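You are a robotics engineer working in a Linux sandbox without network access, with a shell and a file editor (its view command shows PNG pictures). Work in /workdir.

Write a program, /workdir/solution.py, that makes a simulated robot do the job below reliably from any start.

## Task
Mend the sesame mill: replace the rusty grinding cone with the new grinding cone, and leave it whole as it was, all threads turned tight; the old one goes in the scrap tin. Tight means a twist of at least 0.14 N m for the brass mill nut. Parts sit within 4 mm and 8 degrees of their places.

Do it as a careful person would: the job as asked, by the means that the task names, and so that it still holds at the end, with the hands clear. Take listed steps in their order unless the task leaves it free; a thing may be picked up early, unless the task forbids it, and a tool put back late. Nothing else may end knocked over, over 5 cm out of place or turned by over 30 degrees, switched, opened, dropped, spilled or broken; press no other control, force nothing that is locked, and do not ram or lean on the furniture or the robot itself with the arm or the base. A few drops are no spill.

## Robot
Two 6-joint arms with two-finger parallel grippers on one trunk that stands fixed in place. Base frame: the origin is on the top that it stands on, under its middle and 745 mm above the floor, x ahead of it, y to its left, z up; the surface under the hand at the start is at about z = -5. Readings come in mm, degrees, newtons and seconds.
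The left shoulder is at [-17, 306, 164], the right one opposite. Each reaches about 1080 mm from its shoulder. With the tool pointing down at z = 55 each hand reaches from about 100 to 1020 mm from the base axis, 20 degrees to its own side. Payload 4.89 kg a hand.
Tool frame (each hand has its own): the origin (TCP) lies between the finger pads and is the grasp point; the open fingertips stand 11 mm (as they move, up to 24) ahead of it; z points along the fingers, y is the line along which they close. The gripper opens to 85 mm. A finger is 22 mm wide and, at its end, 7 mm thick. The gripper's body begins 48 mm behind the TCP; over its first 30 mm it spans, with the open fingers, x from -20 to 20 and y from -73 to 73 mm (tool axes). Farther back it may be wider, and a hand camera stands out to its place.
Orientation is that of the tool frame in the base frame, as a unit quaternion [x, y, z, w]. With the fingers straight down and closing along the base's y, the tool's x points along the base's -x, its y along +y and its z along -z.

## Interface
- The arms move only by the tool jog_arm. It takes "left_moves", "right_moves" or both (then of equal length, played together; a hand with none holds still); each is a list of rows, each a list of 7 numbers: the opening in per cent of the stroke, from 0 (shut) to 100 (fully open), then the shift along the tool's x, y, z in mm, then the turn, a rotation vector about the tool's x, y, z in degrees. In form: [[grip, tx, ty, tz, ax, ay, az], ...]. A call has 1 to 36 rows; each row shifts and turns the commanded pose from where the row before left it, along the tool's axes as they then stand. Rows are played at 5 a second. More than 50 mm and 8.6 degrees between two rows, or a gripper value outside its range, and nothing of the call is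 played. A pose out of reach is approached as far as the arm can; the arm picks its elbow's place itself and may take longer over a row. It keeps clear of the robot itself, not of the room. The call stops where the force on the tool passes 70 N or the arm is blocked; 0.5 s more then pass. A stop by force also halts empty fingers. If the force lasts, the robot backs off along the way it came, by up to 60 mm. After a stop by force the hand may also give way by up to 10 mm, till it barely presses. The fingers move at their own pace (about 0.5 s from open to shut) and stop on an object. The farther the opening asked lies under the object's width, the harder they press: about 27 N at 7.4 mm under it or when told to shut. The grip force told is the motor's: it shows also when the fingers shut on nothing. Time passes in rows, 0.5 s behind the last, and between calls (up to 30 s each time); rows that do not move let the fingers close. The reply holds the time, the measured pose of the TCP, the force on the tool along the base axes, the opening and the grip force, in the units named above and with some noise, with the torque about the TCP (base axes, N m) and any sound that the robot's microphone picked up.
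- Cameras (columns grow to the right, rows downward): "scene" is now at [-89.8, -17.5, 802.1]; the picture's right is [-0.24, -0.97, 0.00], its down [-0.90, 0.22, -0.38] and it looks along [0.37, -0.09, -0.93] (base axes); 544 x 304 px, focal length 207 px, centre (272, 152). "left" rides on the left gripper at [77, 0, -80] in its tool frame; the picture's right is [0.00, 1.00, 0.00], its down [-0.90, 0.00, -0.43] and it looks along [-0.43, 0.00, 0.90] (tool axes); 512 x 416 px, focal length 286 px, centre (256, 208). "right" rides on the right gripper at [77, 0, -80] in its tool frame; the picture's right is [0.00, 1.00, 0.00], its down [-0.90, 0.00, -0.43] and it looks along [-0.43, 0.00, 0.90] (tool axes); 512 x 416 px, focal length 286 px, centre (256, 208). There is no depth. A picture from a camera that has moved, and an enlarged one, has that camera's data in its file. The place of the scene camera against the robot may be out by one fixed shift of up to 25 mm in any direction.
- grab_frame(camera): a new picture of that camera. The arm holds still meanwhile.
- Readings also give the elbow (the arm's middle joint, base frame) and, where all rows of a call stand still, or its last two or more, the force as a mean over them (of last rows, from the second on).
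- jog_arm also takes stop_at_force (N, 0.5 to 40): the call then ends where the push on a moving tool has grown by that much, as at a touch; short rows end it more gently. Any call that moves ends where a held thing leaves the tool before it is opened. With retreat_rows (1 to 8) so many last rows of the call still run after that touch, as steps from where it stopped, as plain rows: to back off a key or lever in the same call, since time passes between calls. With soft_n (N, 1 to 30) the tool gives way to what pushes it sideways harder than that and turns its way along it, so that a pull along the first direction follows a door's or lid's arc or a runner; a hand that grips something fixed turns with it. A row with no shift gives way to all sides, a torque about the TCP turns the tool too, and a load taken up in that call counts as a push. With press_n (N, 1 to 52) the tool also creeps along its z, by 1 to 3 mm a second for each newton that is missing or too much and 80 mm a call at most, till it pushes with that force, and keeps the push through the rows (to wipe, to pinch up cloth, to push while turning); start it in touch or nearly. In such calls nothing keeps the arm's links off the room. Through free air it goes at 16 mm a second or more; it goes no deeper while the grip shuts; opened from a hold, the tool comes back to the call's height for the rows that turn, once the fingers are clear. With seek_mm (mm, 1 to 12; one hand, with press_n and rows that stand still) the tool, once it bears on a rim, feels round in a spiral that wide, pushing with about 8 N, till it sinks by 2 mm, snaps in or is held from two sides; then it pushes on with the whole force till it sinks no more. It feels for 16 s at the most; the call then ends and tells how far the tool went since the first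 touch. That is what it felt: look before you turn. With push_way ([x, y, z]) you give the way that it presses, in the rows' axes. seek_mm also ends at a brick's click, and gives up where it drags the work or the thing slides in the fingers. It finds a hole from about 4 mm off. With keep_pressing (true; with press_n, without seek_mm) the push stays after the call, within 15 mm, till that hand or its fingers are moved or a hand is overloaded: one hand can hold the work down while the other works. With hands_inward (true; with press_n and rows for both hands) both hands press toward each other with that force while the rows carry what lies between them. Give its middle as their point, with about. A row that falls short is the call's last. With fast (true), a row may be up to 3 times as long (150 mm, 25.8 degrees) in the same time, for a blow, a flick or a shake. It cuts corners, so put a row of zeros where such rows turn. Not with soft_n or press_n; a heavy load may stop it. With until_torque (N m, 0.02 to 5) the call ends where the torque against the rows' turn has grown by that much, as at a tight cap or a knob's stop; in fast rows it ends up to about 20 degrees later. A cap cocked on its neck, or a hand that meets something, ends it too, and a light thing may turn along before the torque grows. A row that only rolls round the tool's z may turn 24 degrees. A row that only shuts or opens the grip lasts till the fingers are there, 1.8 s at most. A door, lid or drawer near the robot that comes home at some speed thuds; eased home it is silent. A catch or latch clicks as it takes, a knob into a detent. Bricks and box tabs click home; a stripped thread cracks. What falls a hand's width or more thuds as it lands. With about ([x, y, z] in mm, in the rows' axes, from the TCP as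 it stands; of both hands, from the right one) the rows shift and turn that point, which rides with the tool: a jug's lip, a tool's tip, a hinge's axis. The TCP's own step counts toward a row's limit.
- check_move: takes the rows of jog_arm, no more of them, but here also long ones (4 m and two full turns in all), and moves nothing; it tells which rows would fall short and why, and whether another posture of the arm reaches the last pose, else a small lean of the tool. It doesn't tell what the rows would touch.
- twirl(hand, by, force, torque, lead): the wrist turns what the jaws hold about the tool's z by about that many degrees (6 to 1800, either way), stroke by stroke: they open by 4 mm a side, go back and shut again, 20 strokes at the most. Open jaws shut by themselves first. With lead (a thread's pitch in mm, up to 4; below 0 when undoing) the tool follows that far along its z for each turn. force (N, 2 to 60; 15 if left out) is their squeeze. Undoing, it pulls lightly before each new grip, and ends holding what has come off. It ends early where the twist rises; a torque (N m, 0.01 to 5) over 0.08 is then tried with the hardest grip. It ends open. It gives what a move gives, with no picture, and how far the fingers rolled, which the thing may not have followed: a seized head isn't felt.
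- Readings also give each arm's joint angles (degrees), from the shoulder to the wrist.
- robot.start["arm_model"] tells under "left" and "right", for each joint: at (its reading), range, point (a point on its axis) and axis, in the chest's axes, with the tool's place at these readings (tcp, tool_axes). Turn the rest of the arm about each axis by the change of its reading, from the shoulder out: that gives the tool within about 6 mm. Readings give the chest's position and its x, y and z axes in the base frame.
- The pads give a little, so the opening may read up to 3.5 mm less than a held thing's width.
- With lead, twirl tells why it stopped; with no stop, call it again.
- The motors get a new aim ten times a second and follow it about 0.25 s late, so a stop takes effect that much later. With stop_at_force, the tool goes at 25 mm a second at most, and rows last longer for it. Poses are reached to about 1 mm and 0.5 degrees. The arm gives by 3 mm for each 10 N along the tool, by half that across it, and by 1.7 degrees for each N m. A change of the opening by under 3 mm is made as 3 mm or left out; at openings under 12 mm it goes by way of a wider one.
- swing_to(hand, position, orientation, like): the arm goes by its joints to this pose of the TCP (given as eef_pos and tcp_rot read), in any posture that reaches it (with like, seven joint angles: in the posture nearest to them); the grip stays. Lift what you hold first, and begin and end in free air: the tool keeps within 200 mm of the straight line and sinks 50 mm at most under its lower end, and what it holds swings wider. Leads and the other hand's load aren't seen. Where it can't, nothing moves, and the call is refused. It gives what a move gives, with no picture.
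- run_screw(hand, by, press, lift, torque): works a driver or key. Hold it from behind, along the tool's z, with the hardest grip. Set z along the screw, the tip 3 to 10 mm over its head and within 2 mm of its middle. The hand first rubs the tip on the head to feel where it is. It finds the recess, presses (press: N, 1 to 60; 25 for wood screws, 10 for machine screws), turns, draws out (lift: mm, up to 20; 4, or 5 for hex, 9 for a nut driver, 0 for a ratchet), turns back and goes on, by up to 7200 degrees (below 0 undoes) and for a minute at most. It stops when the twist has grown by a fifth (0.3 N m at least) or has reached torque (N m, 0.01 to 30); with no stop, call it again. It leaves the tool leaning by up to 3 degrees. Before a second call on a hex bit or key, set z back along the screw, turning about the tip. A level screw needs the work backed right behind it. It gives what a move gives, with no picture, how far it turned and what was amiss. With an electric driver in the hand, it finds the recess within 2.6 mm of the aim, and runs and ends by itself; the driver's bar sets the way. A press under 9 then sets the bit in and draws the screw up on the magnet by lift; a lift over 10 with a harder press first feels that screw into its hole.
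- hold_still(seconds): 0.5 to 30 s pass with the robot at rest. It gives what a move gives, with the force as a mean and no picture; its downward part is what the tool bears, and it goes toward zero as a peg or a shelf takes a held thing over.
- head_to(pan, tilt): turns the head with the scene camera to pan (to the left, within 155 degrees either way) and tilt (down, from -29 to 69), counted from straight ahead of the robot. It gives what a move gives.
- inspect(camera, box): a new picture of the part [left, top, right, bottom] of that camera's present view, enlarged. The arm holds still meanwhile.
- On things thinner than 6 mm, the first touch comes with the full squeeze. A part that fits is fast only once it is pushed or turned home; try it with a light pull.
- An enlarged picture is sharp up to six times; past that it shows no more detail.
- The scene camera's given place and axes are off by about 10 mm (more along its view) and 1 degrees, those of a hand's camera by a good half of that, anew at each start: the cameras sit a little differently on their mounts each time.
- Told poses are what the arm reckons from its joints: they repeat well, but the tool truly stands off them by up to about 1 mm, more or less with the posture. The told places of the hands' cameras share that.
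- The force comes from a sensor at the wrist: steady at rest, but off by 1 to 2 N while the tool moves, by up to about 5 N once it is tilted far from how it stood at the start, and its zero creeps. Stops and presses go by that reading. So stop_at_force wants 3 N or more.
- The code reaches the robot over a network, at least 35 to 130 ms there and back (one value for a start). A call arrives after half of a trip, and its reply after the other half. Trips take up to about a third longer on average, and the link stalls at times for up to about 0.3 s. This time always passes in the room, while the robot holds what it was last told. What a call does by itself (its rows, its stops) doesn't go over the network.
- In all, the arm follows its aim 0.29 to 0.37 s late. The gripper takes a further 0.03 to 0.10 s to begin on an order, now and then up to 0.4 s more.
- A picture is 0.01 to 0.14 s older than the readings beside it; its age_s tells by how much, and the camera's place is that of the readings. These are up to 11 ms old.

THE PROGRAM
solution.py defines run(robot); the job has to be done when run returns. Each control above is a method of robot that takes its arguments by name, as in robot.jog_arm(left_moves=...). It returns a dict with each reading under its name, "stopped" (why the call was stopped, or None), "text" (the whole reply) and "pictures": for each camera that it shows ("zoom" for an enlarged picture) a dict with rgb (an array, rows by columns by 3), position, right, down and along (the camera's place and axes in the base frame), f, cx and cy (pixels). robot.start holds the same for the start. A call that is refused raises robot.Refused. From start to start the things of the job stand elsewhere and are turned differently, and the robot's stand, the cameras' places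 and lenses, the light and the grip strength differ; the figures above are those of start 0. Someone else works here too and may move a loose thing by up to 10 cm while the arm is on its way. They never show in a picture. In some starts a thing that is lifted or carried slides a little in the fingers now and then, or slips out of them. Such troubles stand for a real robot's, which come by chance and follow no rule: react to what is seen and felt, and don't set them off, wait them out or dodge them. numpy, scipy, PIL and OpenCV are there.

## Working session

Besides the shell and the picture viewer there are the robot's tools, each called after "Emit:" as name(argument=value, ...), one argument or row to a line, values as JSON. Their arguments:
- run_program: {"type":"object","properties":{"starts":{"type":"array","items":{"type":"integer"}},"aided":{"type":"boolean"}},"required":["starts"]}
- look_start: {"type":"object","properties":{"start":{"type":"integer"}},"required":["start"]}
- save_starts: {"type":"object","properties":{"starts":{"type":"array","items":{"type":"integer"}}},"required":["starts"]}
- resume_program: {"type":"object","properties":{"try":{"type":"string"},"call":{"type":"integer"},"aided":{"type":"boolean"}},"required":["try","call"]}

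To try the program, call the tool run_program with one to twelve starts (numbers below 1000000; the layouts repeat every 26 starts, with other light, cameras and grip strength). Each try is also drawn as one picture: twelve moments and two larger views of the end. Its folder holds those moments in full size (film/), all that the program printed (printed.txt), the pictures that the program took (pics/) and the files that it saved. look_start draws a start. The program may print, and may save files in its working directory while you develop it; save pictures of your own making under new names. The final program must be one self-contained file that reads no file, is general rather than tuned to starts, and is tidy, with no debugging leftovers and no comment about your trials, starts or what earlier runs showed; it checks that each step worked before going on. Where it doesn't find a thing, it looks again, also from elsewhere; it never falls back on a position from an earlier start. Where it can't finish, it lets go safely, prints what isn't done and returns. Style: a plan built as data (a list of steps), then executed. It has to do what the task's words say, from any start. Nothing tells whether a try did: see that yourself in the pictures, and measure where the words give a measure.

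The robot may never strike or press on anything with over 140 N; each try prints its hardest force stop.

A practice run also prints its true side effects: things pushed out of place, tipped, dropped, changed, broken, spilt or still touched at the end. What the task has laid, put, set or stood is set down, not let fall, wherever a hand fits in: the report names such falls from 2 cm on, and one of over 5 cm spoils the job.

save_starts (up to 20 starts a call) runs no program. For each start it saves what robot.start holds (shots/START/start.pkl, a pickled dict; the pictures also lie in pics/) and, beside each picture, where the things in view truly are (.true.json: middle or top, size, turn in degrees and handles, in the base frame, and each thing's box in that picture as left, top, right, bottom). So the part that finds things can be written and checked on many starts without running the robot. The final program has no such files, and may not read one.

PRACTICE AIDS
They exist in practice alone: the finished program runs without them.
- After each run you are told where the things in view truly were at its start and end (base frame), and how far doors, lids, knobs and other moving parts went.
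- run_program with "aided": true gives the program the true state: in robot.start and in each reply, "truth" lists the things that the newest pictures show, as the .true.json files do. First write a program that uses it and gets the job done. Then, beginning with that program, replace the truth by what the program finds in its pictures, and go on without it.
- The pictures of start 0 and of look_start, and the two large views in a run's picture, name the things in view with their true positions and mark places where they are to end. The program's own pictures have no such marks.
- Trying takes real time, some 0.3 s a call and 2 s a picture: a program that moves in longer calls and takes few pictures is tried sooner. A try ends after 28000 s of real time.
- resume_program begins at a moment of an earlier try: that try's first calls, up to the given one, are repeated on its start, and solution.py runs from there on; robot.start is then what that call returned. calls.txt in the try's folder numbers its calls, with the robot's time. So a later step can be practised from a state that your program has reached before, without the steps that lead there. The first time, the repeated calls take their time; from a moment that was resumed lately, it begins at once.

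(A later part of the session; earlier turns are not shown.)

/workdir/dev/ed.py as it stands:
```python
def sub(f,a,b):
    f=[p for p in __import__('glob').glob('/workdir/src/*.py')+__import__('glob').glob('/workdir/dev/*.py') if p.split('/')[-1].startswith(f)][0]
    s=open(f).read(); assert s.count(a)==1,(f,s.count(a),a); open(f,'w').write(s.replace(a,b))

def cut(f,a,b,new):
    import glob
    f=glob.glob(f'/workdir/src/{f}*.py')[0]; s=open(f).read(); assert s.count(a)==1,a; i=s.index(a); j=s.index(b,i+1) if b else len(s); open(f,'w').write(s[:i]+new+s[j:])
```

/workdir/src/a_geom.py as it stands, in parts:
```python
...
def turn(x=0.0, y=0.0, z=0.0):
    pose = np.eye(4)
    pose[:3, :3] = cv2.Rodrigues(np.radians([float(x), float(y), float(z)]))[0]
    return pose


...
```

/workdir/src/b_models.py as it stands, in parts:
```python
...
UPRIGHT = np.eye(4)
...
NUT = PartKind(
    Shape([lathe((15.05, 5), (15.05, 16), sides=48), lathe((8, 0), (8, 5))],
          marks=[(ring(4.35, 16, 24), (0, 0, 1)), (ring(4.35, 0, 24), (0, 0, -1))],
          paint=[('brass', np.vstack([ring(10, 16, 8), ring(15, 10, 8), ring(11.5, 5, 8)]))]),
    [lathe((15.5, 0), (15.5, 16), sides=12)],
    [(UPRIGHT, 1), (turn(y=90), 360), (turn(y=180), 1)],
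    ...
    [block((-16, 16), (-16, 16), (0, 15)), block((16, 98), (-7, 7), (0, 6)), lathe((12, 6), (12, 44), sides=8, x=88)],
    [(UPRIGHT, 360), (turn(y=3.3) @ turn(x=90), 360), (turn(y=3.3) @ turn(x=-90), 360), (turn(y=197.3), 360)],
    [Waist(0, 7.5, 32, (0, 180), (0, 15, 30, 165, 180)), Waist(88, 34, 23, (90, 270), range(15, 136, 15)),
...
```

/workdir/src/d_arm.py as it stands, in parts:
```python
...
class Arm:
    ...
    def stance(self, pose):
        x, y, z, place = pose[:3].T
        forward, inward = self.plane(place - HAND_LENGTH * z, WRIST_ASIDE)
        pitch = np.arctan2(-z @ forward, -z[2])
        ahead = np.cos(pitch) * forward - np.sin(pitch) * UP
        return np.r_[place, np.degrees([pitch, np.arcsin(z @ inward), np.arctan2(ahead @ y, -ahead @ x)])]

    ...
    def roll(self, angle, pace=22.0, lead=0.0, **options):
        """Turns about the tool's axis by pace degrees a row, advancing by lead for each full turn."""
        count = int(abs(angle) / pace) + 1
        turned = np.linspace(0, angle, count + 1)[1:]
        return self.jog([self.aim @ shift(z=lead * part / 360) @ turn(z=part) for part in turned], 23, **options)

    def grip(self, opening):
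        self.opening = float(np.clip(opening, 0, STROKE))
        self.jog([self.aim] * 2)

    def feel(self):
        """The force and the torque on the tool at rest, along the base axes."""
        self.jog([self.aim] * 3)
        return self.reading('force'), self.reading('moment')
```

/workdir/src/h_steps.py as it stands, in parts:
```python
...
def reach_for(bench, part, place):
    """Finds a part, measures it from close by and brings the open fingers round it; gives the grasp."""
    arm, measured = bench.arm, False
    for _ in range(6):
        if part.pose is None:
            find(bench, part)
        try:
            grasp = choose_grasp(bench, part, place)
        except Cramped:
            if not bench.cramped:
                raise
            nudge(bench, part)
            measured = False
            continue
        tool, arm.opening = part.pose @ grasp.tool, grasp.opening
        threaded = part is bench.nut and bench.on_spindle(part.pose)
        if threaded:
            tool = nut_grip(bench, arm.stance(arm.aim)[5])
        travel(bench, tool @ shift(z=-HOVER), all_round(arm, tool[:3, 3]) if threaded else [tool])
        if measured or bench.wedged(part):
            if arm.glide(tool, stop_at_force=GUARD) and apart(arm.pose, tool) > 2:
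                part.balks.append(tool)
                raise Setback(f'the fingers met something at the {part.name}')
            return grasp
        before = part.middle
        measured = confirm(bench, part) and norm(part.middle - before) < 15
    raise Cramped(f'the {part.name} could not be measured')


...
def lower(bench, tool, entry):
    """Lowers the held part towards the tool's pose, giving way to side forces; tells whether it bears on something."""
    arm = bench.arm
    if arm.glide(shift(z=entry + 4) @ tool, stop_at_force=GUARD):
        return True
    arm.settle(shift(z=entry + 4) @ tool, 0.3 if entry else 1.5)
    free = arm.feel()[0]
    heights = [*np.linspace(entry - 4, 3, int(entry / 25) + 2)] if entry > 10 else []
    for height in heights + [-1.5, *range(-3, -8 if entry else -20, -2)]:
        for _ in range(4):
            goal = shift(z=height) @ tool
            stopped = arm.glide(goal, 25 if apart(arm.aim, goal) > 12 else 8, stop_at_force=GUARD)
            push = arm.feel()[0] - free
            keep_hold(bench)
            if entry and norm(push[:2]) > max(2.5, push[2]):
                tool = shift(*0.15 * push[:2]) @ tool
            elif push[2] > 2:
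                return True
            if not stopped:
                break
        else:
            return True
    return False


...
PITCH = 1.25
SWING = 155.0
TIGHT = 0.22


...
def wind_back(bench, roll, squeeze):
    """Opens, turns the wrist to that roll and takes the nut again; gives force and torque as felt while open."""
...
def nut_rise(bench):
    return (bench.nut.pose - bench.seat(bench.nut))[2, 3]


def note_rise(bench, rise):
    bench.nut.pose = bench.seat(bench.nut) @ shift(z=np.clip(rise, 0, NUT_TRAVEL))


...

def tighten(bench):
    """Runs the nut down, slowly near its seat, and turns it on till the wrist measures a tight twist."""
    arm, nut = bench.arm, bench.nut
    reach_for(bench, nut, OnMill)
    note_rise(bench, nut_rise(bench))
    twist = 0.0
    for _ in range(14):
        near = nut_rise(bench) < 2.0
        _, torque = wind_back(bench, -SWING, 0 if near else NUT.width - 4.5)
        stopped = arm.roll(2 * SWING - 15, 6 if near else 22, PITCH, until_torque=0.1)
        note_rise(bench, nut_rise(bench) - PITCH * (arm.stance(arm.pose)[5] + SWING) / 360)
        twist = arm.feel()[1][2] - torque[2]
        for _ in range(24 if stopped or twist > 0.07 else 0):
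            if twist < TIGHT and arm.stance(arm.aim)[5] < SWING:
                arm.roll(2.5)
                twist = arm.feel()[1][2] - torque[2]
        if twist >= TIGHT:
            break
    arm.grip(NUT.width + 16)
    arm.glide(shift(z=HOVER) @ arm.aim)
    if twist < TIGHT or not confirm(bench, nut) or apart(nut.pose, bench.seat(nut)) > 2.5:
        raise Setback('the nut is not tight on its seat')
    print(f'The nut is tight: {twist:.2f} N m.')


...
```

```bash
cd /workdir && cp -r src /tmp/src_038 && python - <<'E'
import sys; sys.path.insert(0,'dev')
from ed import *
sub('b_',"""    [(UPRIGHT, 360), (turn(y=3.3) @ turn(x=90), 360), (turn(y=3.3) @ turn(x=-90), 360), (turn(y=197.3), 360)],""",
"""    [(turn(y=pitch) @ turn(x=roll), 360) for pitch, roll in ((0, 0), (3.3, 90), (3.3, -90), (5, 53), (5, -53), (197.3, 0))],""")
sub('h_',"""    for _ in range(4):
        if bench.held is not part:""","""    for _ in range(6):
        if bench.held is not part:""")
sub('h_',"TIGHT = 0.22\n","TIGHT = 0.16\nFIRM = 0.18\n")
cut('h_',"def tighten(bench):","    arm.grip(NUT.width + 16)",'''def snug(arm, unloaded):
    """Turns on in small steps till the twist, as a mean of three, is firm or the pads slide; gives the most reached."""
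    felt, most = [], 0.0
    while most < FIRM and len(felt) < 24 and sum(felt[-3:]) / 3 > most - 0.025 and arm.stance(arm.aim)[5] < SWING:
        arm.roll(2.5)
        felt.append(arm.feel()[1][2] - unloaded[2])
        most = max(most, sum(felt[-3:]) / 3)
    return most


def tighten(bench):
    """Runs the nut down, slowly near its seat, and turns it on till the wrist measures a tight twist."""
    arm, nut = bench.arm, bench.nut
    reach_for(bench, nut, OnMill)
    note_rise(bench, nut_rise(bench))
    twist = 0.0
    for _ in range(14):
        near = nut_rise(bench) < 2.0
        _, torque = wind_back(bench, -SWING, 0 if near else NUT.width - 4.5)
        stopped = arm.roll(2 * SWING - 15, 6 if near else 22, PITCH, until_torque=0.1)
        note_rise(bench, nut_rise(bench) - PITCH * (arm.stance(arm.pose)[5] + SWING) / 360)
        if stopped or arm.feel()[1][2] - torque[2] > 0.07:
            twist = snug(arm, torque)
        if twist >= TIGHT:
            break
''')
E
python build.py; cat src/a_geom.py; sed -n 1,50p src/b_models.py
```

```text
2089 lines
from collections import namedtuple
from contextlib import suppress
from functools import lru_cache
from itertools import compress, product

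import cv2
import numpy as np
from scipy import ndimage
from scipy.optimize import least_squares
from scipy.spatial import ConvexHull
from scipy.spatial.distance import cdist
from scipy.spatial.transform import Rotation


# ---------------------------------------------------------------- poses (4 x 4, mm, degrees)

def shift(x=0.0, y=0.0, z=0.0):
    pose = np.eye(4)
    pose[:3, 3] = x, y, z
    return pose


def turn(x=0.0, y=0.0, z=0.0):
    pose = np.eye(4)
    pose[:3, :3] = cv2.Rodrigues(np.radians([float(x), float(y), float(z)]))[0]
    return pose


def inv(pose):
    return np.linalg.inv(pose)


def apply(pose, points):
    return np.asarray(points, float) @ pose[:3, :3].T + pose[:3, 3]


def rotvec(pose):
    return Rotation.from_matrix(pose[:3, :3]).as_rotvec(degrees=True)


def yaw_of(pose):
    return np.degrees(np.arctan2(pose[1, 0], pose[0, 0]))


def tilt_of(pose):
    return np.degrees(np.arccos(np.clip(pose[2, 2], -1, 1)))


def wrap(angle, period=360.0):
    return (angle + period / 2) % period - period / 2


def norm(vectors):
    return np.linalg.norm(vectors, axis=-1)


def apart(a, b):
    return norm(a[:3, 3] - b[:3, 3])


# ---------------------------------------------------------------- shapes

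def ring(radius, z, sides=32, x=0.0):
    angle = np.arange(sides) * 2 * np.pi / sides
    return np.c_[x + radius * np.cos(angle), radius * np.sin(angle), np.full(sides, z)]


def lathe(*profile, sides=32, x=0.0):
    return np.vstack([ring(radius, z, sides, x) for radius, z in profile])


def oblong(half_x, half_y, z):
    return np.array([[half_x, half_y, z], [-half_x, half_y, z], [-half_x, -half_y, z], [half_x, -half_y, z]], float)


def rounded(half_x, half_y, radius, *heights):
    return np.vstack([corner + ring(radius, 0, 12) for z in heights
                      for corner in oblong(half_x - radius, half_y - radius, z)])


def block(xs, ys, zs):
    return np.array([[x, y, z] for x in xs for y in ys for z in zs], float)


class Shape:
    """Convex solids plus outlines drawn on them; tells which edges a camera would see.

    marks are (closed outline, normal of its face); screens hide edges but show none;
    paint lists (colour, surface points of that colour), of which the share tint can be counted on to show.
    """

    def __init__(self, solids=(), marks=(), screens=(), paint=(), tint=0.4, spacing=1.5):
        self.paint, self.tint, self.planes, edges = paint, tint, [], []
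        for index, corners in enumerate([*solids, *screens]):
            hull = ConvexHull(corners)
            self.planes.append(np.unique(hull.equations.round(5), axis=0))
            if index < len(solids):
                edges += self._hull_edges(hull)
        for outline, normal in marks:
            edges += [(a, b, normal, normal, True) for a, b in zip(outline, np.roll(outline, 1, axis=0))]
        rows = []
        for a, b, left, right, sharp in edges:
            count = max(1, round(norm(b - a) / spacing))
            rows += [[*(a + (b - a) * (k + 0.5) / count), *(b - a) / norm(b - a), *left, *right, sharp]
                     for k in range(count)]
        rows = np.reshape(rows, (-1, 13))
        self.points, self.tangents, self.left, self.right = np.split(rows[:, :12], 4, axis=1)
        self.sharp = rows[:, 12] > 0
        self.corners = np.vstack([*solids, *screens])
        self.middle, self.size = (self.corners.min(0) + self.corners.max(0)) / 2, np.ptp(self.corners, axis=0)
        self.grain = max(min(self.size.min() / 24, 3.0), (self.size.max() - 200) / 25)

    @staticmethod
    def _hull_edges(hull):
        edges = []
        for face, neighbours in enumerate(hull.neighbors):
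            for k, other in enumerate(neighbours):
                left, right = hull.equations[face, :3], hull.equations[other, :3]
                if other > face and left @ right < 0.9999:
                    a, b = hull.points[np.delete(hull.simplices[face], k)]
                    edges.append((a, b, left, right, left @ right < 0.7))
        return edges

    def hides(self, points, eye, margin=-0.2):
        hidden = np.zeros(len(points), bool)
        for planes in self.planes:
            near = points @ planes[:, :3].T + planes[:, 3] - margin
            far = planes[:, :3] @ eye + planes[:, 3] - margin
            cut = near / (near - far + 1e-12)
            enter = np.where(near > 0, np.where(far > 0, 2.0, cut), 0.0).max(1)
            leave = np.where((near <= 0) & (far > 0), cut, 1.0).min(1)
            hidden |= enter < leave
        return hidden

    def distance(self, points):
        return np.min([(points @ planes[:, :3].T + planes[:, 3]).max(-1) for planes in self.planes], axis=0)

    def edges_seen(self, eye):
        sight = eye - self.points
        left, right = (sight * self.left).sum(1) > 0, (sight * self.right).sum(1) > 0
        index = np.flatnonzero((left != right) | (self.sharp & left))
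        index = index[~self.hides(self.points[index], eye)]
        return self.points[index], self.tangents[index]


class Balls:
    """Balls, given as rows of (x, y, z, radius), that like a Shape can be in the way of a look or a move."""

    def __init__(self, *clusters):
        rows = np.vstack([cluster.reshape(-1, 4) for cluster in clusters])
        self.centres, self.radii = rows[:, :3], rows[:, 3]

    def hides(self, points, eye, margin=0.0):
        sights, offsets = points - eye, self.centres - eye
        lengths = norm(sights)[:, None]
        along = sights @ offsets.T / lengths
        return ((along > 0) & (along < lengths) & (norm(offsets) ** 2 - along ** 2 < (self.radii + margin) ** 2)).any(1)

    def distance(self, points):
        return (cdist(points.reshape(-1, 3), self.centres) - self.radii).min(1).reshape(points.shape[:-1])
from a_geom import *

# ---------------------------------------------------------------- the things of the job
# Each has its origin under its axis, z up as it sits in the mill; the crank points along x.

BOARD_TOP, HOPPER_TOP, SPINDLE_TOP = 17.3, 142.0, 198.6
NUT_TRAVEL = 7.3
SAG = 4.5
TIN_FLOOR = 4.0
UPRIGHT = np.eye(4)
WEDGED = shift(35, 0, 127) @ turn(y=-90)


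class Kind:
    """How a thing looks, the room it takes, and the ways it can rest: (tipping, period of its look in yaw)."""

    def __init__(self, shape, bulk, rests):
        self.shape, self.bulk, self.rests = shape, Shape(screens=bulk), rests

    def distance(self, points):
        return self.bulk.distance(points)

    def lowest(self, pose):
        return apply(pose, self.shape.corners)[:, 2].min()

    def laid(self, attitude, spot, level):
        """The pose in which it rests on that level with its middle over the spot."""
        middle = apply(attitude, self.shape.middle)
        return shift(spot[0] - middle[0], spot[1] - middle[1], level - self.lowest(attitude)) @ attitude

    def resting(self, eye, spot, level, step, anchor=None):
        """All poses in which it rests on that level with the anchor, or else its middle, in line with eye and spot."""
        poses = [self.laid(turn(z=yaw) @ tipping, spot, level)
                 for tipping, period in self.rests for yaw in np.arange(0, period, step)]
        anchors = [apply(pose, self.shape.middle if anchor is None else anchor) for pose in poses]
        return [shift(*(eye + (spot - eye) * (point - eye)[2] / (spot - eye)[2] - point)) @ pose
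                for pose, point in zip(poses, anchors)]


class MillKind(Kind):
    """The mill's body, whose hopper is hollow round the spindle."""

    hollow = Shape(screens=[lathe((27, 114), (80, 171), sides=24)])

    def distance(self, points):
        return np.maximum(self.bulk.distance(points), np.minimum(-self.hollow.distance(points), norm(points[..., :2]) - 5))


Waist = namedtuple('Waist', 'x z width sides slants')
```

```bash
cd /workdir && cat src/c_view.py; sed -n 1,60p src/d_arm.py
```

```text
from b_models import *

# ---------------------------------------------------------------- pictures and edge fitting


def told_pose(picture):
    pose = shift(*picture['position'])
    pose[:3, :3] = Rotation.from_matrix(np.c_[picture['right'], picture['down'], picture['along']]).as_matrix()
    return pose


class Camera:
    """A camera's lens, its told place on its carrier, and the error of that place as far as it is known."""

    def __init__(self, name, picture, carrier=shift):
        self.name, self.carrier, self.size = name, carrier, np.array(picture['rgb'].shape[1::-1])
        self.f, self.centre = picture['f'], np.array([picture['cx'], picture['cy']])
        self.mount, self.error = inv(carrier()) @ told_pose(picture), np.eye(4)
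        self.calibrated = False

    @property
    def pose(self):
        return self.carrier() @ self.mount @ self.error

    def box(self, points, margin):
        """The part of the picture that shows the points with a margin in mm, enlarged six times at most."""
        local = apply(inv(self.pose), points)
        scales = self.f / np.maximum(local[:, 2:], 30.0)
        pixels = local[:, :2] * scales + self.centre
        low, high = np.clip([(pixels - margin * scales).min(0), (pixels + margin * scales).max(0)], 0, self.size)
        extent = self.size * max(*(high - low) / self.size, 1 / 6)
        corner = np.clip((low + high - extent) / 2, 0, self.size - extent)
        return np.r_[corner, corner + extent]


class View:
    """One picture with its camera's pose; screens are the (shape, pose) pairs known to be in the way."""

    def __init__(self, picture, camera, screens=()):
        self.rgb, self.told = np.asarray(picture['rgb']), told_pose(picture)
        self.f, self.centre = picture['f'], np.array([picture['cx'], picture['cy']]) - 0.5
        self.camera, self.screens = camera, list(screens)
        self.smooth = cv2.GaussianBlur(self.rgb.astype(np.float32), (0, 0), 1.0)
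        level = cv2.GaussianBlur(self.smooth.mean(2), (0, 0), 8)[..., None] + 40
        self.slopes = [cv2.Sobel(self.smooth, -1, 1 - k, k) / (8 * level) for k in (0, 1)]
        self.hues = name_colours(self.smooth)
        self._maps = {}

    @property
    def pose(self):
        return self.told @ self.camera.error

    @property
    def eye(self):
        return self.pose[:3, 3]

    def pixels(self, points, pose=None):
        local = apply(inv(self.pose if pose is None else pose), points)
        return local[..., :2] / np.maximum(local[..., 2:], 1.0) * self.f + self.centre

    def scale(self, point):
        return self.f / max(apply(inv(self.pose), point)[2], 1.0)

    def on_plane(self, pixels, z):
        flat = (np.asarray(pixels, float) - self.centre) / self.f
        rays = np.concatenate([flat, np.ones_like(flat[..., :1])], -1) @ self.pose[:3, :3].T
        return self.eye + rays * (z - self.eye[2]) / np.minimum(rays[..., 2:], -1e-3)

    def shows(self, pixels, border=3):
        return ((pixels >= border) & (pixels < np.array(self.rgb.shape[1::-1]) - border)).all(-1)

    def unscreened(self, points, margin=1.0):
        free = self.shows(self.pixels(points))
        for shape, pose in self.screens:
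            free[free] = ~shape.hides(apply(inv(pose), points[free]), apply(inv(pose), self.eye), margin)
        return free

    def outline(self, shape, pose, camera_pose=None):
        """Visible edge points of a shape: in its own frame, in pixels, and their normals in the picture."""
        camera_pose = self.pose if camera_pose is None else camera_pose
        points, tangents = shape.edges_seen(apply(inv(pose), camera_pose[:3, 3]))
        free = self.unscreened(apply(pose, points))
        points, tangents = points[free], tangents[free]
        pixels = self.pixels(apply(pose, points), camera_pose)
        along = self.pixels(apply(pose, points + 0.1 * tangents), camera_pose) - pixels
        normals = along[:, ::-1] * (1, -1) / (norm(along)[:, None] + 1e-9)
        inside = self.shows(pixels)
        return points[inside], pixels[inside], normals[inside]

    def edge_strength(self, pixels, normals):
        slope_x, slope_y = (sample(slope, pixels) for slope in self.slopes)
        return across(slope_x, slope_y, normals[..., :1], normals[..., 1:])

    def maps(self, shrink):
        """At a reduced size: how edge-like the picture is in eight directions, and how like each named colour."""
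        if shrink not in self._maps:
            maps = {name: likeness[::shrink, ::shrink] for name, likeness in self.hues.items()}
            for way in range(8):
                angle = way * np.pi / 8
                strength = clarity(across(*self.slopes, float(np.cos(angle)), float(np.sin(angle))))
                strength = cv2.dilate(strength, np.ones((shrink | 1, shrink | 1), np.uint8))
                maps[way] = cv2.GaussianBlur(strength, (0, 0), 0.6 * shrink)[::shrink, ::shrink]
            self._maps[shrink] = maps
        return self._maps[shrink]

    def painted(self, shape, pose):
        """The pixels at which each of a shape's colours should show."""
        for name, points in shape.paint:
            points = apply(pose, points[~shape.hides(points, apply(inv(pose), self.eye), -0.6)])
            points = points[self.unscreened(points)]
            if len(points):
                yield name, self.pixels(points)


def ramp(values, zero, one):
    return np.clip((values - zero) / (one - zero), 0, 1)


def name_colours(rgb):
    red, green, blue = np.moveaxis(np.log(rgb + 8), -1, 0)
    warm, yellow, light = red - green, green - blue, rgb.max(-1)
    pale = (abs(warm) < 0.1) & (light > 110) & (yellow > 0.03) & (yellow < 0.35)
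    beige = float(np.percentile(yellow[pale], 70)) if pale.sum() > 500 else 0.15
    neutral = ramp(abs(warm), 0.22, 0.12)
    return {
        'table': neutral * ramp(abs(yellow - beige), 0.16, 0.09) * ramp(light, 70, 100),
        'steel': neutral * ramp(beige - yellow, 0.02, 0.08) * ramp(yellow, -0.25, -0.15) * ramp(light, 50, 90),
        'paper': neutral * ramp(light, 80, 130),
        'black': ramp(abs(warm), 0.4, 0.25) * ramp(light, 150, 90) * ramp(yellow, -0.35, -0.22),
        'brass': ramp(yellow - beige, 0.03, 0.3) * ramp(warm - 0.6 * yellow, 0.15, 0.0),
        'brown': ramp(warm, 0.12, 0.3) * ramp(warm - 0.5 * yellow, -0.05, 0.1),
        'blue': ramp(yellow, -0.16, -0.26) * ramp(warm, -0.15, -0.3),
    }


def sample(image, pixels):
    if not pixels.size:
        return np.zeros(pixels.shape[:2] + image.shape[2:], np.float32)
    return cv2.remap(image, pixels.astype(np.float32), None, cv2.INTER_LINEAR, borderMode=cv2.BORDER_REPLICATE)


def across(slope_x, slope_y, normal_x, normal_y):
    over, along = slope_x * normal_x + slope_y * normal_y, slope_y * normal_x - slope_x * normal_y
    return np.maximum(np.sqrt(np.einsum('...k,...k', over, over)) - np.sqrt(np.einsum('...k,...k', along, along)), 0)


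def clarity(strength):
    return strength ** 2 / (strength ** 2 + 0.03 ** 2)


def nearest_edges(view, pixels, normals, reach):
    """For each outline point, the best edge within reach pixels along its normal, and how clear it is."""
    steps = np.arange(-np.ceil(reach) - 1, np.ceil(reach) + 2)
    strength = view.edge_strength(pixels[:, None] + steps[:, None] * normals[:, None], normals[:, None])
    before, here, after = strength[:, :-2], strength[:, 1:-1], strength[:, 2:]
    merit = ((here >= before) & (here > after)) * clarity(here) * np.exp(-0.8 * (steps[1:-1] / reach) ** 2)
    best = np.arange(len(pixels)), merit.argmax(1)
    fraction = (before - after)[best] / (2 * (before - 2 * here + after)[best] - 1e-9)
    offsets = steps[1:-1][best[1]] + np.clip(fraction, -0.5, 0.5)
    return pixels + offsets[:, None] * normals, (merit[best] > 0) * clarity(here[best])


def fit_edges(layout, spread, reaches):
    """Finds the parameters, zero give or take spread, that lay the model edges on the pictures' edges.

    layout(parameters) lists (view, camera pose, shape, shape pose); reaches are search widths in mm.
    """
    spread = np.asarray(spread, float)
    found = np.zeros(len(spread))
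    for reach in reaches:
        matches = []
        for view, camera_pose, shape, pose in layout(found):
            points, pixels, normals = view.outline(shape, pose, camera_pose)
            width = max(reach * view.scale(apply(pose, shape.middle)), 1.5)
            matches.append((points, normals / (0.3 * width), *nearest_edges(view, pixels, normals, width)))

        def misses(parameters):
            return np.concatenate([((view.pixels(apply(pose, points), camera_pose) - targets) * normals).sum(1)
                                   for (view, camera_pose, _, pose), (points, normals, targets, _)
                                   in zip(layout(parameters), matches)])

        clear = np.concatenate([match[3] for match in matches])
        miss = misses(found)
        slope = np.array([(misses(found + 0.01 * unit) - miss) / 0.01 for unit in np.eye(len(found))]).T
        step = np.zeros(len(found))
        for _ in range(6):
            weighted = slope.T * clear / (1 + (miss + slope @ step) ** 2) ** 1.5
            step = -np.linalg.solve(weighted @ slope + np.diag(spread ** -2), weighted @ miss + found / spread ** 2)
        found += step
    return found


def exposure(view, shape, pose):
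    """1 where enough of a shape is in view to judge it, falling to 0 where it is nearly hidden."""
    points, _ = shape.edges_seen(apply(inv(pose), view.eye))
    return float(ramp(view.unscreened(apply(pose, points)).sum() / (len(points) + 1), 0.15, 0.55))


def agreement(view, shape, pose):
    """How well the picture bears out a shape's visible edges and colours, from 0 to 1."""
    _, pixels, normals = view.outline(shape, pose)
    if len(pixels) < 12:
        return 0.0
    scale = view.scale(apply(pose, shape.middle))
    width = max(0.3 * scale, 1.0)
    targets, clear = nearest_edges(view, pixels, normals, width)
    overlap = ramp(cdist(pixels, pixels), 1.5 * scale, 0).sum(1)
    edges = np.average(clear * np.exp(-0.5 * (norm(targets - pixels) / width) ** 2), weights=1 / overlap)
    colours = [sample(view.hues[name], spots[None]).mean() for name, spots in view.painted(shape, pose)]
    tinted = ramp(np.mean(colours or [0.4]), shape.tint - 0.35, shape.tint)
    return float(edges * (0.4 + 0.6 * tinted)) * exposure(view, shape, pose)


def nudged(pose, parameters, pivot, axes):
    """The pose shifted along and turned about the given axes, through a point in its own frame."""
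    frame = shift(*apply(pose, pivot))
    frame[:3, :3] = axes[:3, :3]
    return frame @ shift(*parameters[:3]) @ turn(*parameters[3:6]) @ inv(frame) @ pose


def refine(view, shape, pose, spread, axes, reaches):
    found = fit_edges(lambda p: [(view, view.pose, shape, nudged(pose, p, shape.middle, axes))], spread, reaches)
    pose = nudged(pose, found, shape.middle, axes)
    return pose, agreement(view, shape, pose)


def search(view, shape, poses, radius, grain=1.0):
    """Slides each pose level by up to radius mm to where its edges and colours match best; best first."""
    shrink = max(1, round(grain * view.scale(apply(poses[0], shape.middle))))
    spans = [int(np.clip(radius * view.scale(apply(pose, shape.middle)) / shrink, 1, 150)) for pose in poses]
    rim = max(spans)
    maps = {key: np.pad(layer, rim + 1) for key, layer in view.maps(shrink).items()}

    def slide(keys, pixels, span):
        cells = np.rint(pixels / shrink).astype(int) + rim + 1
        return sum(maps[key][v - span:v + span + 1, u - span:u + span + 1] for key, (u, v) in zip(keys, cells)) / len(cells)

    results = []
    for pose, span in zip(poses, spans):
        _, pixels, normals = view.outline(shape, pose)
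        if len(pixels) < 12:
            continue
        stride = len(pixels) // 120 + 1
        ways = np.rint(np.arctan2(normals[::stride, 1], normals[::stride, 0]) * 8 / np.pi).astype(int) % 8
        score = slide(ways, pixels[::stride], span) * exposure(view, shape, pose)
        colours = [slide([name] * len(spots), spots, span) for name, spots in view.painted(shape, pose)]
        score *= 0.25 + 0.75 * np.mean(colours or [0.3], axis=0)
        row, column = np.unravel_index(score.argmax(), score.shape)
        middle = apply(pose, shape.middle)
        moved = view.on_plane(view.pixels(middle) + (np.array([column, row]) - span) * shrink, middle[2])
        results.append((shift(*(moved - middle)) @ pose, float(score.max())))
    return sorted(results, key=lambda result: -result[1])


def match(view, shape, poses, radius, spread, axes=np.eye(4)):
    """The best fitting pose near any of the given ones, with its agreement: a coarse search, then fine ones."""
    grain = float(np.clip(min(radius / 10, 2 * shape.grain), 0.8, max(3.0, shape.grain)))
    rough = [pose for pose, _ in search(view, shape, poses, radius, grain)[:3]]
    if not rough:
        return poses[0], 0.0
    fits = [refine(view, shape, pose, spread, axes, np.geomspace(2.5 * grain, 0.4, 7)) for pose in rough]
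    for fine, reach in ((0.6, 1.5), (0.6, 1.5), (0.3, 0.6)):
        yaws = np.linspace(-1, 1, 15 // len(rough)) * spread[5] / len(rough) if fine > 0.5 else [0]
        near = [nudged(pose, (0, 0, 0, 0, 0, yaw), shape.middle, axes) for pose in rough for yaw in yaws]
        fits += [refine(view, shape, pose, spread, axes, np.geomspace(reach, 0.4, 5))
                 for pose, _ in search(view, shape, near, 3 + grain, fine)[:2]]
        best = max(fits, key=lambda fit: fit[1])
        rough = best[:1]
    return best


def sightings(view, kind, table, likelihood):
    """Rough poses, with scores, in which a kind of thing may rest on the table, at patches of its first colour."""
    shape = kind.shape
    colour, points = shape.paint[0]
    extent = np.ptp(points, axis=0).max()
    width = extent * view.scale(view.on_plane(view.camera.size / 2, table))
    blob = (cv2.GaussianBlur(view.hues[colour], (0, 0), max(1.0, 0.25 * width))
            - cv2.GaussianBlur(view.hues[colour], (0, 0), max(3.0, 0.7 * width)))
    rows, columns = np.nonzero((blob == ndimage.maximum_filter(blob, int(width) | 5)) & (blob > 0.04))
    spots = view.on_plane(np.c_[columns, rows], table + points[:, 2].min())
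    weights = view.unscreened(spots, -10) * likelihood(spots) * blob[rows, columns]
    found = []
    for spot in spots[np.argsort(-weights)[:min(8, np.count_nonzero(weights))]]:
        rough = search(view, shape, kind.resting(view.eye, spot, table, 12, points.mean(0)), 20 + 0.5 * extent, shape.grain)[:3]
        found += search(view, shape, [pose for pose, _ in rough], shape.grain, shape.grain)[:1] if rough else []
    return [(pose, score * float(likelihood(apply(pose, shape.middle)))) for pose, score in found]
from c_view import *

# ---------------------------------------------------------------- the robot

UPPER_ARM, FOREARM, WRIST_ASIDE, WRIST_AHEAD, HAND_LENGTH = 425.0, 392.0, 134.0, 100.0, 242.0
ROLL_LIMIT = 165.0
STROKE = 85.0
UP = np.array([0.0, 0.0, 1.0])
MAST = Shape(screens=[lathe((56, -10), (56, 90), sides=12), block((-120, 62), (-32, 32), (60, 130)),
                      np.vstack([ring(24, 120, 8, x=-15), ring(26, 740, 8, x=-140)])])


class Setback(Exception):
    """Something did not go as meant; the step may be tried again."""


class Cramped(Setback):
    """The arm at work lacks room; the other one may have more."""


class Link:
    """The robot's controls and its newest readings."""

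    def __init__(self, robot):
        self.robot, self.readings = robot, dict(robot.start)

    def call(self, control, **arguments):
        try:
            reply = getattr(self.robot, control)(**arguments)
        except self.robot.Refused as refusal:
            raise Setback(f'{control} was refused: {refusal}') from refusal
        self.readings.update(reply)
        return reply


def fingertip(opening):
    return np.sqrt(57.5 ** 2 - (opening / 2 - 5.5) ** 2) - 32.5


def finger_shape(opening):
    half, tip = opening / 2, fingertip(opening)
    return Shape(screens=[block((-x, x), (side * half, side * y), zs) for side in (1, -1) for x, y, zs in (
        (12, half + 8, (tip - 40, tip)), (12, half + 20, (tip - 40, tip - 4)), (18, 75, (-70, tip - 30)))])


def hand_balls(opening):
    """Rows of (x, y, z, radius) in the tool frame that fill fingers, gripper, camera and last wrist link."""
    half, tip = opening / 2, fingertip(opening)
    finger = [(x, half + 3.5, z, 4.5) for x in (-7.5, 7.5) for z in (tip - 4, tip - 12)]
    finger += [(x, half + 6, tip - 22, 7.5) for x in (-4, 4)]
    finger += [(0, half + 17, tip - 53, 17), (0, half / 2 + 36, -52, 20)]
    body = [(0, 0, -75, 30), (0, 0, -110, 42), (0, 0, -150, 44), (0, 0, -195, 46), (0, 0, -250, 52),
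            (82, 0, -92, 35), (48, 0, -125, 26)]
    return np.array(finger + [(x, -y, z, radius) for x, y, z, radius in finger] + body)


def between(start, end, share):
    pose = start @ turn(*share * rotvec(inv(start) @ end))
    pose[:3, 3] += share * (end - start)[:3, 3]
    return pose
```

```bash
cd /workdir && cat src/e_world.py src/f_move.py
```

```text
from d_arm import *

# ---------------------------------------------------------------- what is where

CELL = 5.0
GRID = np.stack(np.meshgrid(np.arange(-300, 800, CELL), np.arange(-850, 850, CELL), indexing='ij'), -1)


def signed_distance(mask):
    return CELL * (ndimage.distance_transform_edt(~mask) - ndimage.distance_transform_edt(mask))


def look_up(layer, points):
    cells = np.clip(np.rint((points[..., :2] - GRID[0, 0]) / CELL), 0, np.array(layer.shape) - 1).astype(int)
    return layer[cells[..., 0], cells[..., 1]]


def beyond(bounds, points):
    return (points[..., :2] @ bounds[:, :2].T + bounds[:, 2]).max(-1)


class Ground:
    """The table: its level, where it is bare, and how far each place is from large things that are not table.

    outline bounds the table as far as it was seen, and walls the room as far as it is known to be free.
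    """

    def __init__(self):
        self.level, self.outline, self.walls = -5.0, np.zeros((1, 3)), np.array([[0, 0, -500]])
        self.bare, self.room = np.zeros(GRID.shape[:2], bool), np.full(GRID.shape[:2], 500.0)

    @property
    def points(self):
        return np.dstack([GRID, np.full(GRID.shape[:2], self.level)])

    def seen(self, view, margin):
        return view.unscreened(self.points, margin)

    def coloured(self, view):
        return sample(view.hues['table'], view.pixels(self.points)) > 0.3

    def chart(self, view, things, feet, free):
        """Takes for the table the even areas that reach in between the things and the feet; free are points in the room."""
        shade = cv2.GaussianBlur(np.log(sample(view.smooth, view.pixels(self.points)) + 8), (0, 0), 0.8)
        even = np.hypot(*np.gradient(shade, axis=(0, 1))).max(-1) < 0.025
        areas, _ = ndimage.label(ndimage.binary_erosion(even & self.coloured(view) & self.seen(view, -10)))
        standing = np.vstack([feet, *(apply(thing.pose, thing.kind.bulk.corners) for thing in things)])
        amid = beyond(ConvexHull(standing[:, :2]).equations, GRID) < 0
        self.bare = ndimage.binary_dilation(np.isin(areas, 1 + np.flatnonzero(np.bincount(areas[amid])[1:] > 15)))
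        known = self.bare | amid
        self.outline = ConvexHull(GRID[known]).equations
        self.walls = ConvexHull(np.vstack([GRID[known], free[:, :2]])).equations
        nearest = ndimage.distance_transform_edt(~(known | self.seen(view, 25)), return_indices=True)[1]
        self.room = signed_distance(signed_distance(~known[tuple(nearest)]) < -70) - 55

    def update(self, view):
        self.bare &= ~ndimage.binary_opening(self.seen(view, 15) & ~self.coloured(view))

    def slide(self, offset):
        self.bare, self.room = (ndimage.shift(layer, offset[:2] / CELL, order=0, mode='nearest')
                                for layer in (self.bare, self.room))
        for bounds in (self.outline, self.walls):
            bounds[:, 2] -= bounds[:, :2] @ offset[:2]

    def likelihood(self, spots):
        """How likely a thing is to be met at these spots: most within the table's outline."""
        within = ((spots[..., :2] > GRID[0, 0]) & (spots[..., :2] < GRID[-1, -1])).all(-1)
        return within * (0.25 + 0.75 * ramp(beyond(self.outline, spots), 40, -20))

    def distance(self, points):
        height = points[..., 2] - self.level
        return np.maximum(look_up(self.room, points) + 0.3 * height, height - 280)


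class Thing:
    """A thing of the job and its pose in the base frame, or None while it is not known; balks are grasps that failed."""

    def __init__(self, name, kind):
        self.name, self.kind, self.pose, self.last_pose, self.balks = name, kind, None, None, []

    def lose(self):
        if self.pose is not None:
            self.pose, self.last_pose = None, self.pose

    @property
    def middle(self):
        return apply(self.pose, self.kind.shape.middle)

    def distance(self, points):
        return self.kind.distance(apply(inv(self.pose), points))


class Bench:
    """All that is known of the robot and the things; arm is the one at work, and held is the part in its hand.

    cramped lists an arm once for each time that it has lacked room in the present step.
    """

    def __init__(self, robot):
        self.link = Link(robot)
        self.arm, self.idle = Arm(self.link, 'right'), Arm(self.link, 'left')
        self.head, self.head_offset = Camera('scene', robot.start['pictures']['scene']), np.zeros(3)
        self.ground = Ground()
        self.things = {name: Thing(name, kind) for name, kind in KINDS.items()}
        self.mill, self.tin, self.leaflet, self.nut, self.crank, self.rusty_cone, self.new_cone = self.things.values()
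        self.parts = self.nut, self.crank, self.rusty_cone, self.new_cone
        self.held, self.hold, self.cramped = None, np.eye(4), []

    def standing(self, but=()):
        return [thing for thing in self.things.values() if thing.pose is not None and thing not in (*but, self.held)]

    def obstacles(self, arm, but=()):
        """What an arm has to go round: the things, and that much of the other arm as cannot make way."""
        other = self.idle if arm is self.arm else self.arm
        return [*self.standing(but), Balls(*(np.r_[other.shoulder + height * UP, 90] for height in (0, 130, 260)))]

    def seat(self, part):
        return self.mill.pose @ shift(z=part.kind.seat)

    def on_spindle(self, pose):
        local = inv(self.mill.pose) @ pose
        return norm(local[:2, 3]) < 8 and 70 < local[2, 3] < SPINDLE_TOP and tilt_of(pose) < 10

    def on_mill(self, pose):
        """Tells whether a part is up on the mill, be it on the spindle or anyhow in the hopper."""
        local = inv(self.mill.pose) @ pose
        return norm(local[:2, 3]) < 100 and 70 < local[2, 3] < SPINDLE_TOP + 15

    def wedged(self, part):
        """Tells whether a part is the nut, fallen in between the cone and the hopper's wall."""
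        return part is self.nut and self.on_mill(part.pose) and (part.pose - self.mill.pose)[2, 3] < HOPPER_TOP

    def in_tin(self, point):
        return self.tin.pose is not None and bool((abs(apply(inv(self.tin.pose), point)[:2]) < (70, 55)).all())

    def floor(self, point):
        """The level on which a part would rest there."""
        on_board = (abs(apply(inv(self.mill.pose), point)[:2]) < MILL.shape.size[:2] / 2).all()
        return self.ground.level + (TIN_FLOOR if self.in_tin(point) else BOARD_TOP * on_board)

    def note(self, thing, pose):
        """Takes down a thing's new pose, and tells whether there is one; what sits on or in the thing goes along."""
        if pose is None:
            return False
        if thing in (self.mill, self.tin) and thing.pose is not None:
            if abs(wrap(yaw_of(pose) - yaw_of(thing.pose))) > 90:
                pose = pose @ turn(z=180)
            for part in self.standing(but=[thing]):
                if self.on_mill(part.pose) if thing is self.mill else self.in_tin(part.middle):
                    part.pose = pose @ inv(thing.pose) @ part.pose
        thing.pose = pose
        return True

    def balls(self, arm, stances, load=True):
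        """For each stance, rows of (x, y, z, radius) that fill the links and the hand, and the joints' slack."""
        tools, links, slack = arm.postures(stances)
        holding = arm is self.arm and self.held
        hand = hand_balls(arm.width if holding else arm.opening)
        if holding and load:
            points = self.held.kind.shape.points
            points = apply(self.hold, points[::len(points) // 50])
            hand = np.vstack([hand, np.c_[points, np.full(len(points), 4.0)]])
        centres = np.einsum('nij,kj->nki', tools[:, :3, :3], hand[:, :3]) + tools[:, None, :3, 3]
        return links, np.dstack([centres, np.broadcast_to(hand[:, 3], centres.shape[:2])]), slack

    def body(self, arm):
        return Balls(*self.balls(arm, arm.stance(arm.pose)[None])[:2])

    def screens(self, camera, sought):
        mounted = sought in self.parts and sought.pose is not None and self.on_mill(sought.pose)
        screens = [(SPINDLE if mounted and thing is self.mill else thing.kind.bulk, thing.pose)
                   for thing in self.standing(but=[sought])]
        for arm in (self.arm, self.idle):
            if camera is arm.camera:
                links = arm.postures(arm.stance(arm.pose)[None])[1]
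                screens += [(Balls(links), np.eye(4)), (finger_shape(arm.width), arm.pose)]
            else:
                screens.append((self.body(arm), np.eye(4)))
        if self.held not in (None, sought):
            screens.append((self.held.kind.bulk, self.arm.pose @ self.hold))
        return screens + [(MAST, np.eye(4))]

    def picture(self, camera, sought=None, box=None):
        if box is None:
            picture = self.link.call('grab_frame', camera=camera.name)['pictures'][camera.name]
        else:
            picture = self.link.call('inspect', camera=camera.name, box=np.rint(box).astype(int).tolist())['pictures']['zoom']
        if camera is self.head:
            camera.mount = told_pose(picture)
            self.correct_head(0)
        return View(picture, camera, self.screens(camera, sought))

    def correct_head(self, offset):
        self.head_offset += offset
        self.head.error = inv(self.head.mount) @ shift(*self.head_offset) @ self.head.mount

    def turn_head(self, pan, tilt):
        self.link.call('head_to', pan=float(pan), tilt=float(tilt))
        self.picture(self.head)

    def close_up(self, camera, thing, poses, margin):
        points = np.vstack([apply(pose, thing.kind.shape.corners) for pose in poses])
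        return self.picture(camera, thing, camera.box(points, margin))
from e_world import *

# ---------------------------------------------------------------- moving clear of everything

OVERHEAD = 300.0


def least_gap(obstacle, balls):
    return (obstacle.distance(balls[..., :3]) - balls[..., 3]).min(-1)


def crowding(bench, arm, stances, obstacles, load=True):
    """For each stance, the least gap to an obstacle or a joint's end, and a cost.

    The cost grows as any gap shrinks, where the arm enters room that is not known to be free, and near snags.
    """
    links, hand, slack = bench.balls(arm, stances, load)
    moving, trunk = np.concatenate([links[:, 2:], hand], 1), links[:, None, :14]
    gaps = [least_gap(MAST, moving) - 10, *(least_gap(obstacle, moving) for obstacle in obstacles)]
    gaps.append((moving[..., 2] - moving[..., 3]).min(1) - bench.ground.level)
    gaps.append((norm(hand[:, :, None, :3] - trunk[..., :3]) - hand[:, :, None, 3] - trunk[..., 3]).min((1, 2)) - 33)
    gaps = np.array([*gaps, 2 * slack])
    costs = np.exp(-np.maximum(gaps, -50) / 12).sum(0) + 3 * ramp(gaps[0], 14, 4)
    costs += 3 * ramp(least_gap(bench.ground, np.concatenate([links[:, -8:], hand], 1)), 30, -60)
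    outside = (beyond(bench.ground.walls, moving) + moving[..., 3]).max(1)
    costs += 3 * np.maximum(outside / 35 + 1, 0) ** 2 + 30 * ramp(outside, -8, 15)
    for snag in arm.snags:
        costs += 19 * ramp(norm(links - arm.postures(snag[None])[1])[:, -8:].mean(1), 120, 30)
    return gaps.min(0), costs


def rate(bench, arm, poses, but=(), start=None):
    """For each pose, the cost of having the hand there and of turning it so; infinite where it has no room."""
    stances = np.array([arm.stance(pose) for pose in poses])
    gaps, costs = crowding(bench, arm, stances, bench.obstacles(arm, but), load=False)
    turning = abs(stances - arm.stance(arm.aim if start is None else start))[:, 3:].sum(1)
    reached = abs(arm.postures(stances)[0] - poses).max((1, 2)) < 0.01
    return np.where(reached & (gaps > -3) & (costs < 36), costs + 6 * ramp(gaps, 1.5, -3) + turning / 600, np.inf)


def cheapest(options, costs, purpose):
    if min(costs, default=np.inf) == np.inf:
        raise Cramped(f'the hand has no room to {purpose}')
    return options[int(np.argmin(costs))]


def stepped(corners, fineness=1):
    """The stances, one a row, along straight legs between corners, with a halt at each."""
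    legs = [corners[0][None]]
    for start, end in zip(corners, corners[1:]):
        rows = int(np.ceil(max(norm((end - start)[:3]) / 42, abs(end - start)[3:].sum() / 8 + norm((end - start)[:2]) / 60)))
        if rows:
            legs += [np.linspace(start, end, rows * fineness + 1)[1:], np.tile(end, (fineness, 1))]
    return np.vstack(legs)


def ways(arm, start, end):
    yield [start, end]
    outward = ((start + end) / 2)[:2] - arm.shoulder[:2]
    for height in (130, 200, 270, 340, 410, 480):
        if height > min(start[2], end[2]):
            up, over = (np.r_[stance[:2], max(stance[2], height), stance[3:]] for stance in (start, end))
            yield [start, up, over, end]
            for place in (arm.shoulder[:2] + 450 * outward / norm(outward), arm.shoulder[:2] + (300, 300 * arm.side)):
                yield [start, up, np.r_[place, height, start[3:]], np.r_[place, height, end[3:]], over, end]


def best_way(bench, arm, candidates, obstacles):
    """The cheapest list of corners along which nothing is touched, with its cost; loads stay low and well over the table."""
    best = np.inf, None
    for corners in candidates:
        stances = stepped(corners, 3)
        if 0.05 * len(stances) < best[0]:
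            gaps, costs = crowding(bench, arm, stances, obstacles)
            if bench.held and arm is bench.arm:
                costs += stances[:, 2] / 3000 + 0.3 * ramp(beyond(bench.ground.outline, stances), -150, 0)
            ends = min(gaps[0], gaps[-1], 8)
            cost = (costs + 0.05).sum() + 10 * max(ends - gaps.min(), 0)
            if gaps.min() > min(ends, 0) - 4 and cost < best[0]:
                best = cost, corners
    return best


def follow(arm, corners):
    if corners is None:
        raise Cramped(f'the {arm.name} arm has no clear way')
    poses = list(arm.postures(stepped(corners))[0])
    arm.jog(poses[1:] or poses)
    if apart(arm.pose, poses[-1]) > 5:
        arm.snags.append(corners[-1])
        raise Setback(f'the {arm.name} hand fell short of its goal')


def make_way(bench, swept):
    """Moves the idle arm off the room that the working arm needs, and as far as may be from over the mill."""
    idle = bench.idle
    start = idle.stance(idle.aim)
    over_mill = Balls(*(np.r_[bench.mill.pose[:2, 3], height, 120] for height in (290, 400, 510)))

    def room(stance, needed=swept):
        return least_gap(needed, np.concatenate(bench.balls(idle, stance[None])[:2], 1))[0]

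    def hindrance(stance):
        return 300 * np.exp(-room(stance) / 30) + 100 * np.exp(-max(room(stance, over_mill), 0) / 40)

    if room(start) > 60:
        return
    options = [(hindrance(start) - 10, [start])]
    for heading, (reach, height) in product(range(-70, 71, 10), ((220, 450), (220, 580), (380, 580), (170, 710))):
        place = idle.shoulder + apply(turn(z=idle.side * heading), (reach, idle.side * WRIST_ASIDE, 0))
        end = np.r_[place[:2], height, 0, 0, start[5]]
        if room(end) > room(start):
            corners = [start, np.r_[start[:2], max(start[2], 400), start[3:]], end]
            cost, _ = best_way(bench, idle, [corners], [*bench.standing(), bench.body(bench.arm)])
            options.append((cost / 3 + hindrance(end), corners))
    corners = min(options, key=lambda option: option[0])[1]
    if room(corners[-1]) < 5:
        raise Cramped(f'the {idle.name} arm cannot get out of the way')
    if len(corners) > 1:
        follow(idle, corners)


def travel(bench, pose, then=()):
    """Brings the working hand to a pose; then lists poses that it will go on to, which also need room."""
    arm = bench.arm
    _, corners = best_way(bench, arm, ways(arm, arm.stance(arm.aim), arm.stance(pose)), bench.obstacles(arm))
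    if corners is not None:
        stances = np.vstack([stepped(corners), *map(arm.stance, then)])
        make_way(bench, Balls(*bench.balls(arm, stances)[:2]))
    follow(arm, corners)


def facing(arm, point, distance, wrist):
    """The tool's pose that has the point that far ahead of it, with this pitch, lean and roll."""
    return arm.postures(np.r_[point, wrist][None])[0][0] @ shift(z=-distance)


def all_round(arm, point):
    return [facing(arm, point, 0, (0, 0, roll)) for roll in range(-150, 151, 30)]


def hover(bench, point):
    """Brings the hand high over a point, or near there, turned as suits the arm; tells whether there was room."""
    over = np.r_[point[:2], OVERHEAD + 80 * bool(bench.held)]
    for spots in ([over], over + ring(110, 0, 8)):
        poses = [pose for spot in spots for pose in all_round(bench.arm, spot)]
        costs = rate(bench, bench.arm, poses)
        if min(costs) < 5:
            with suppress(Cramped):
                travel(bench, poses[int(np.argmin(costs))])
                return True
    return False
```

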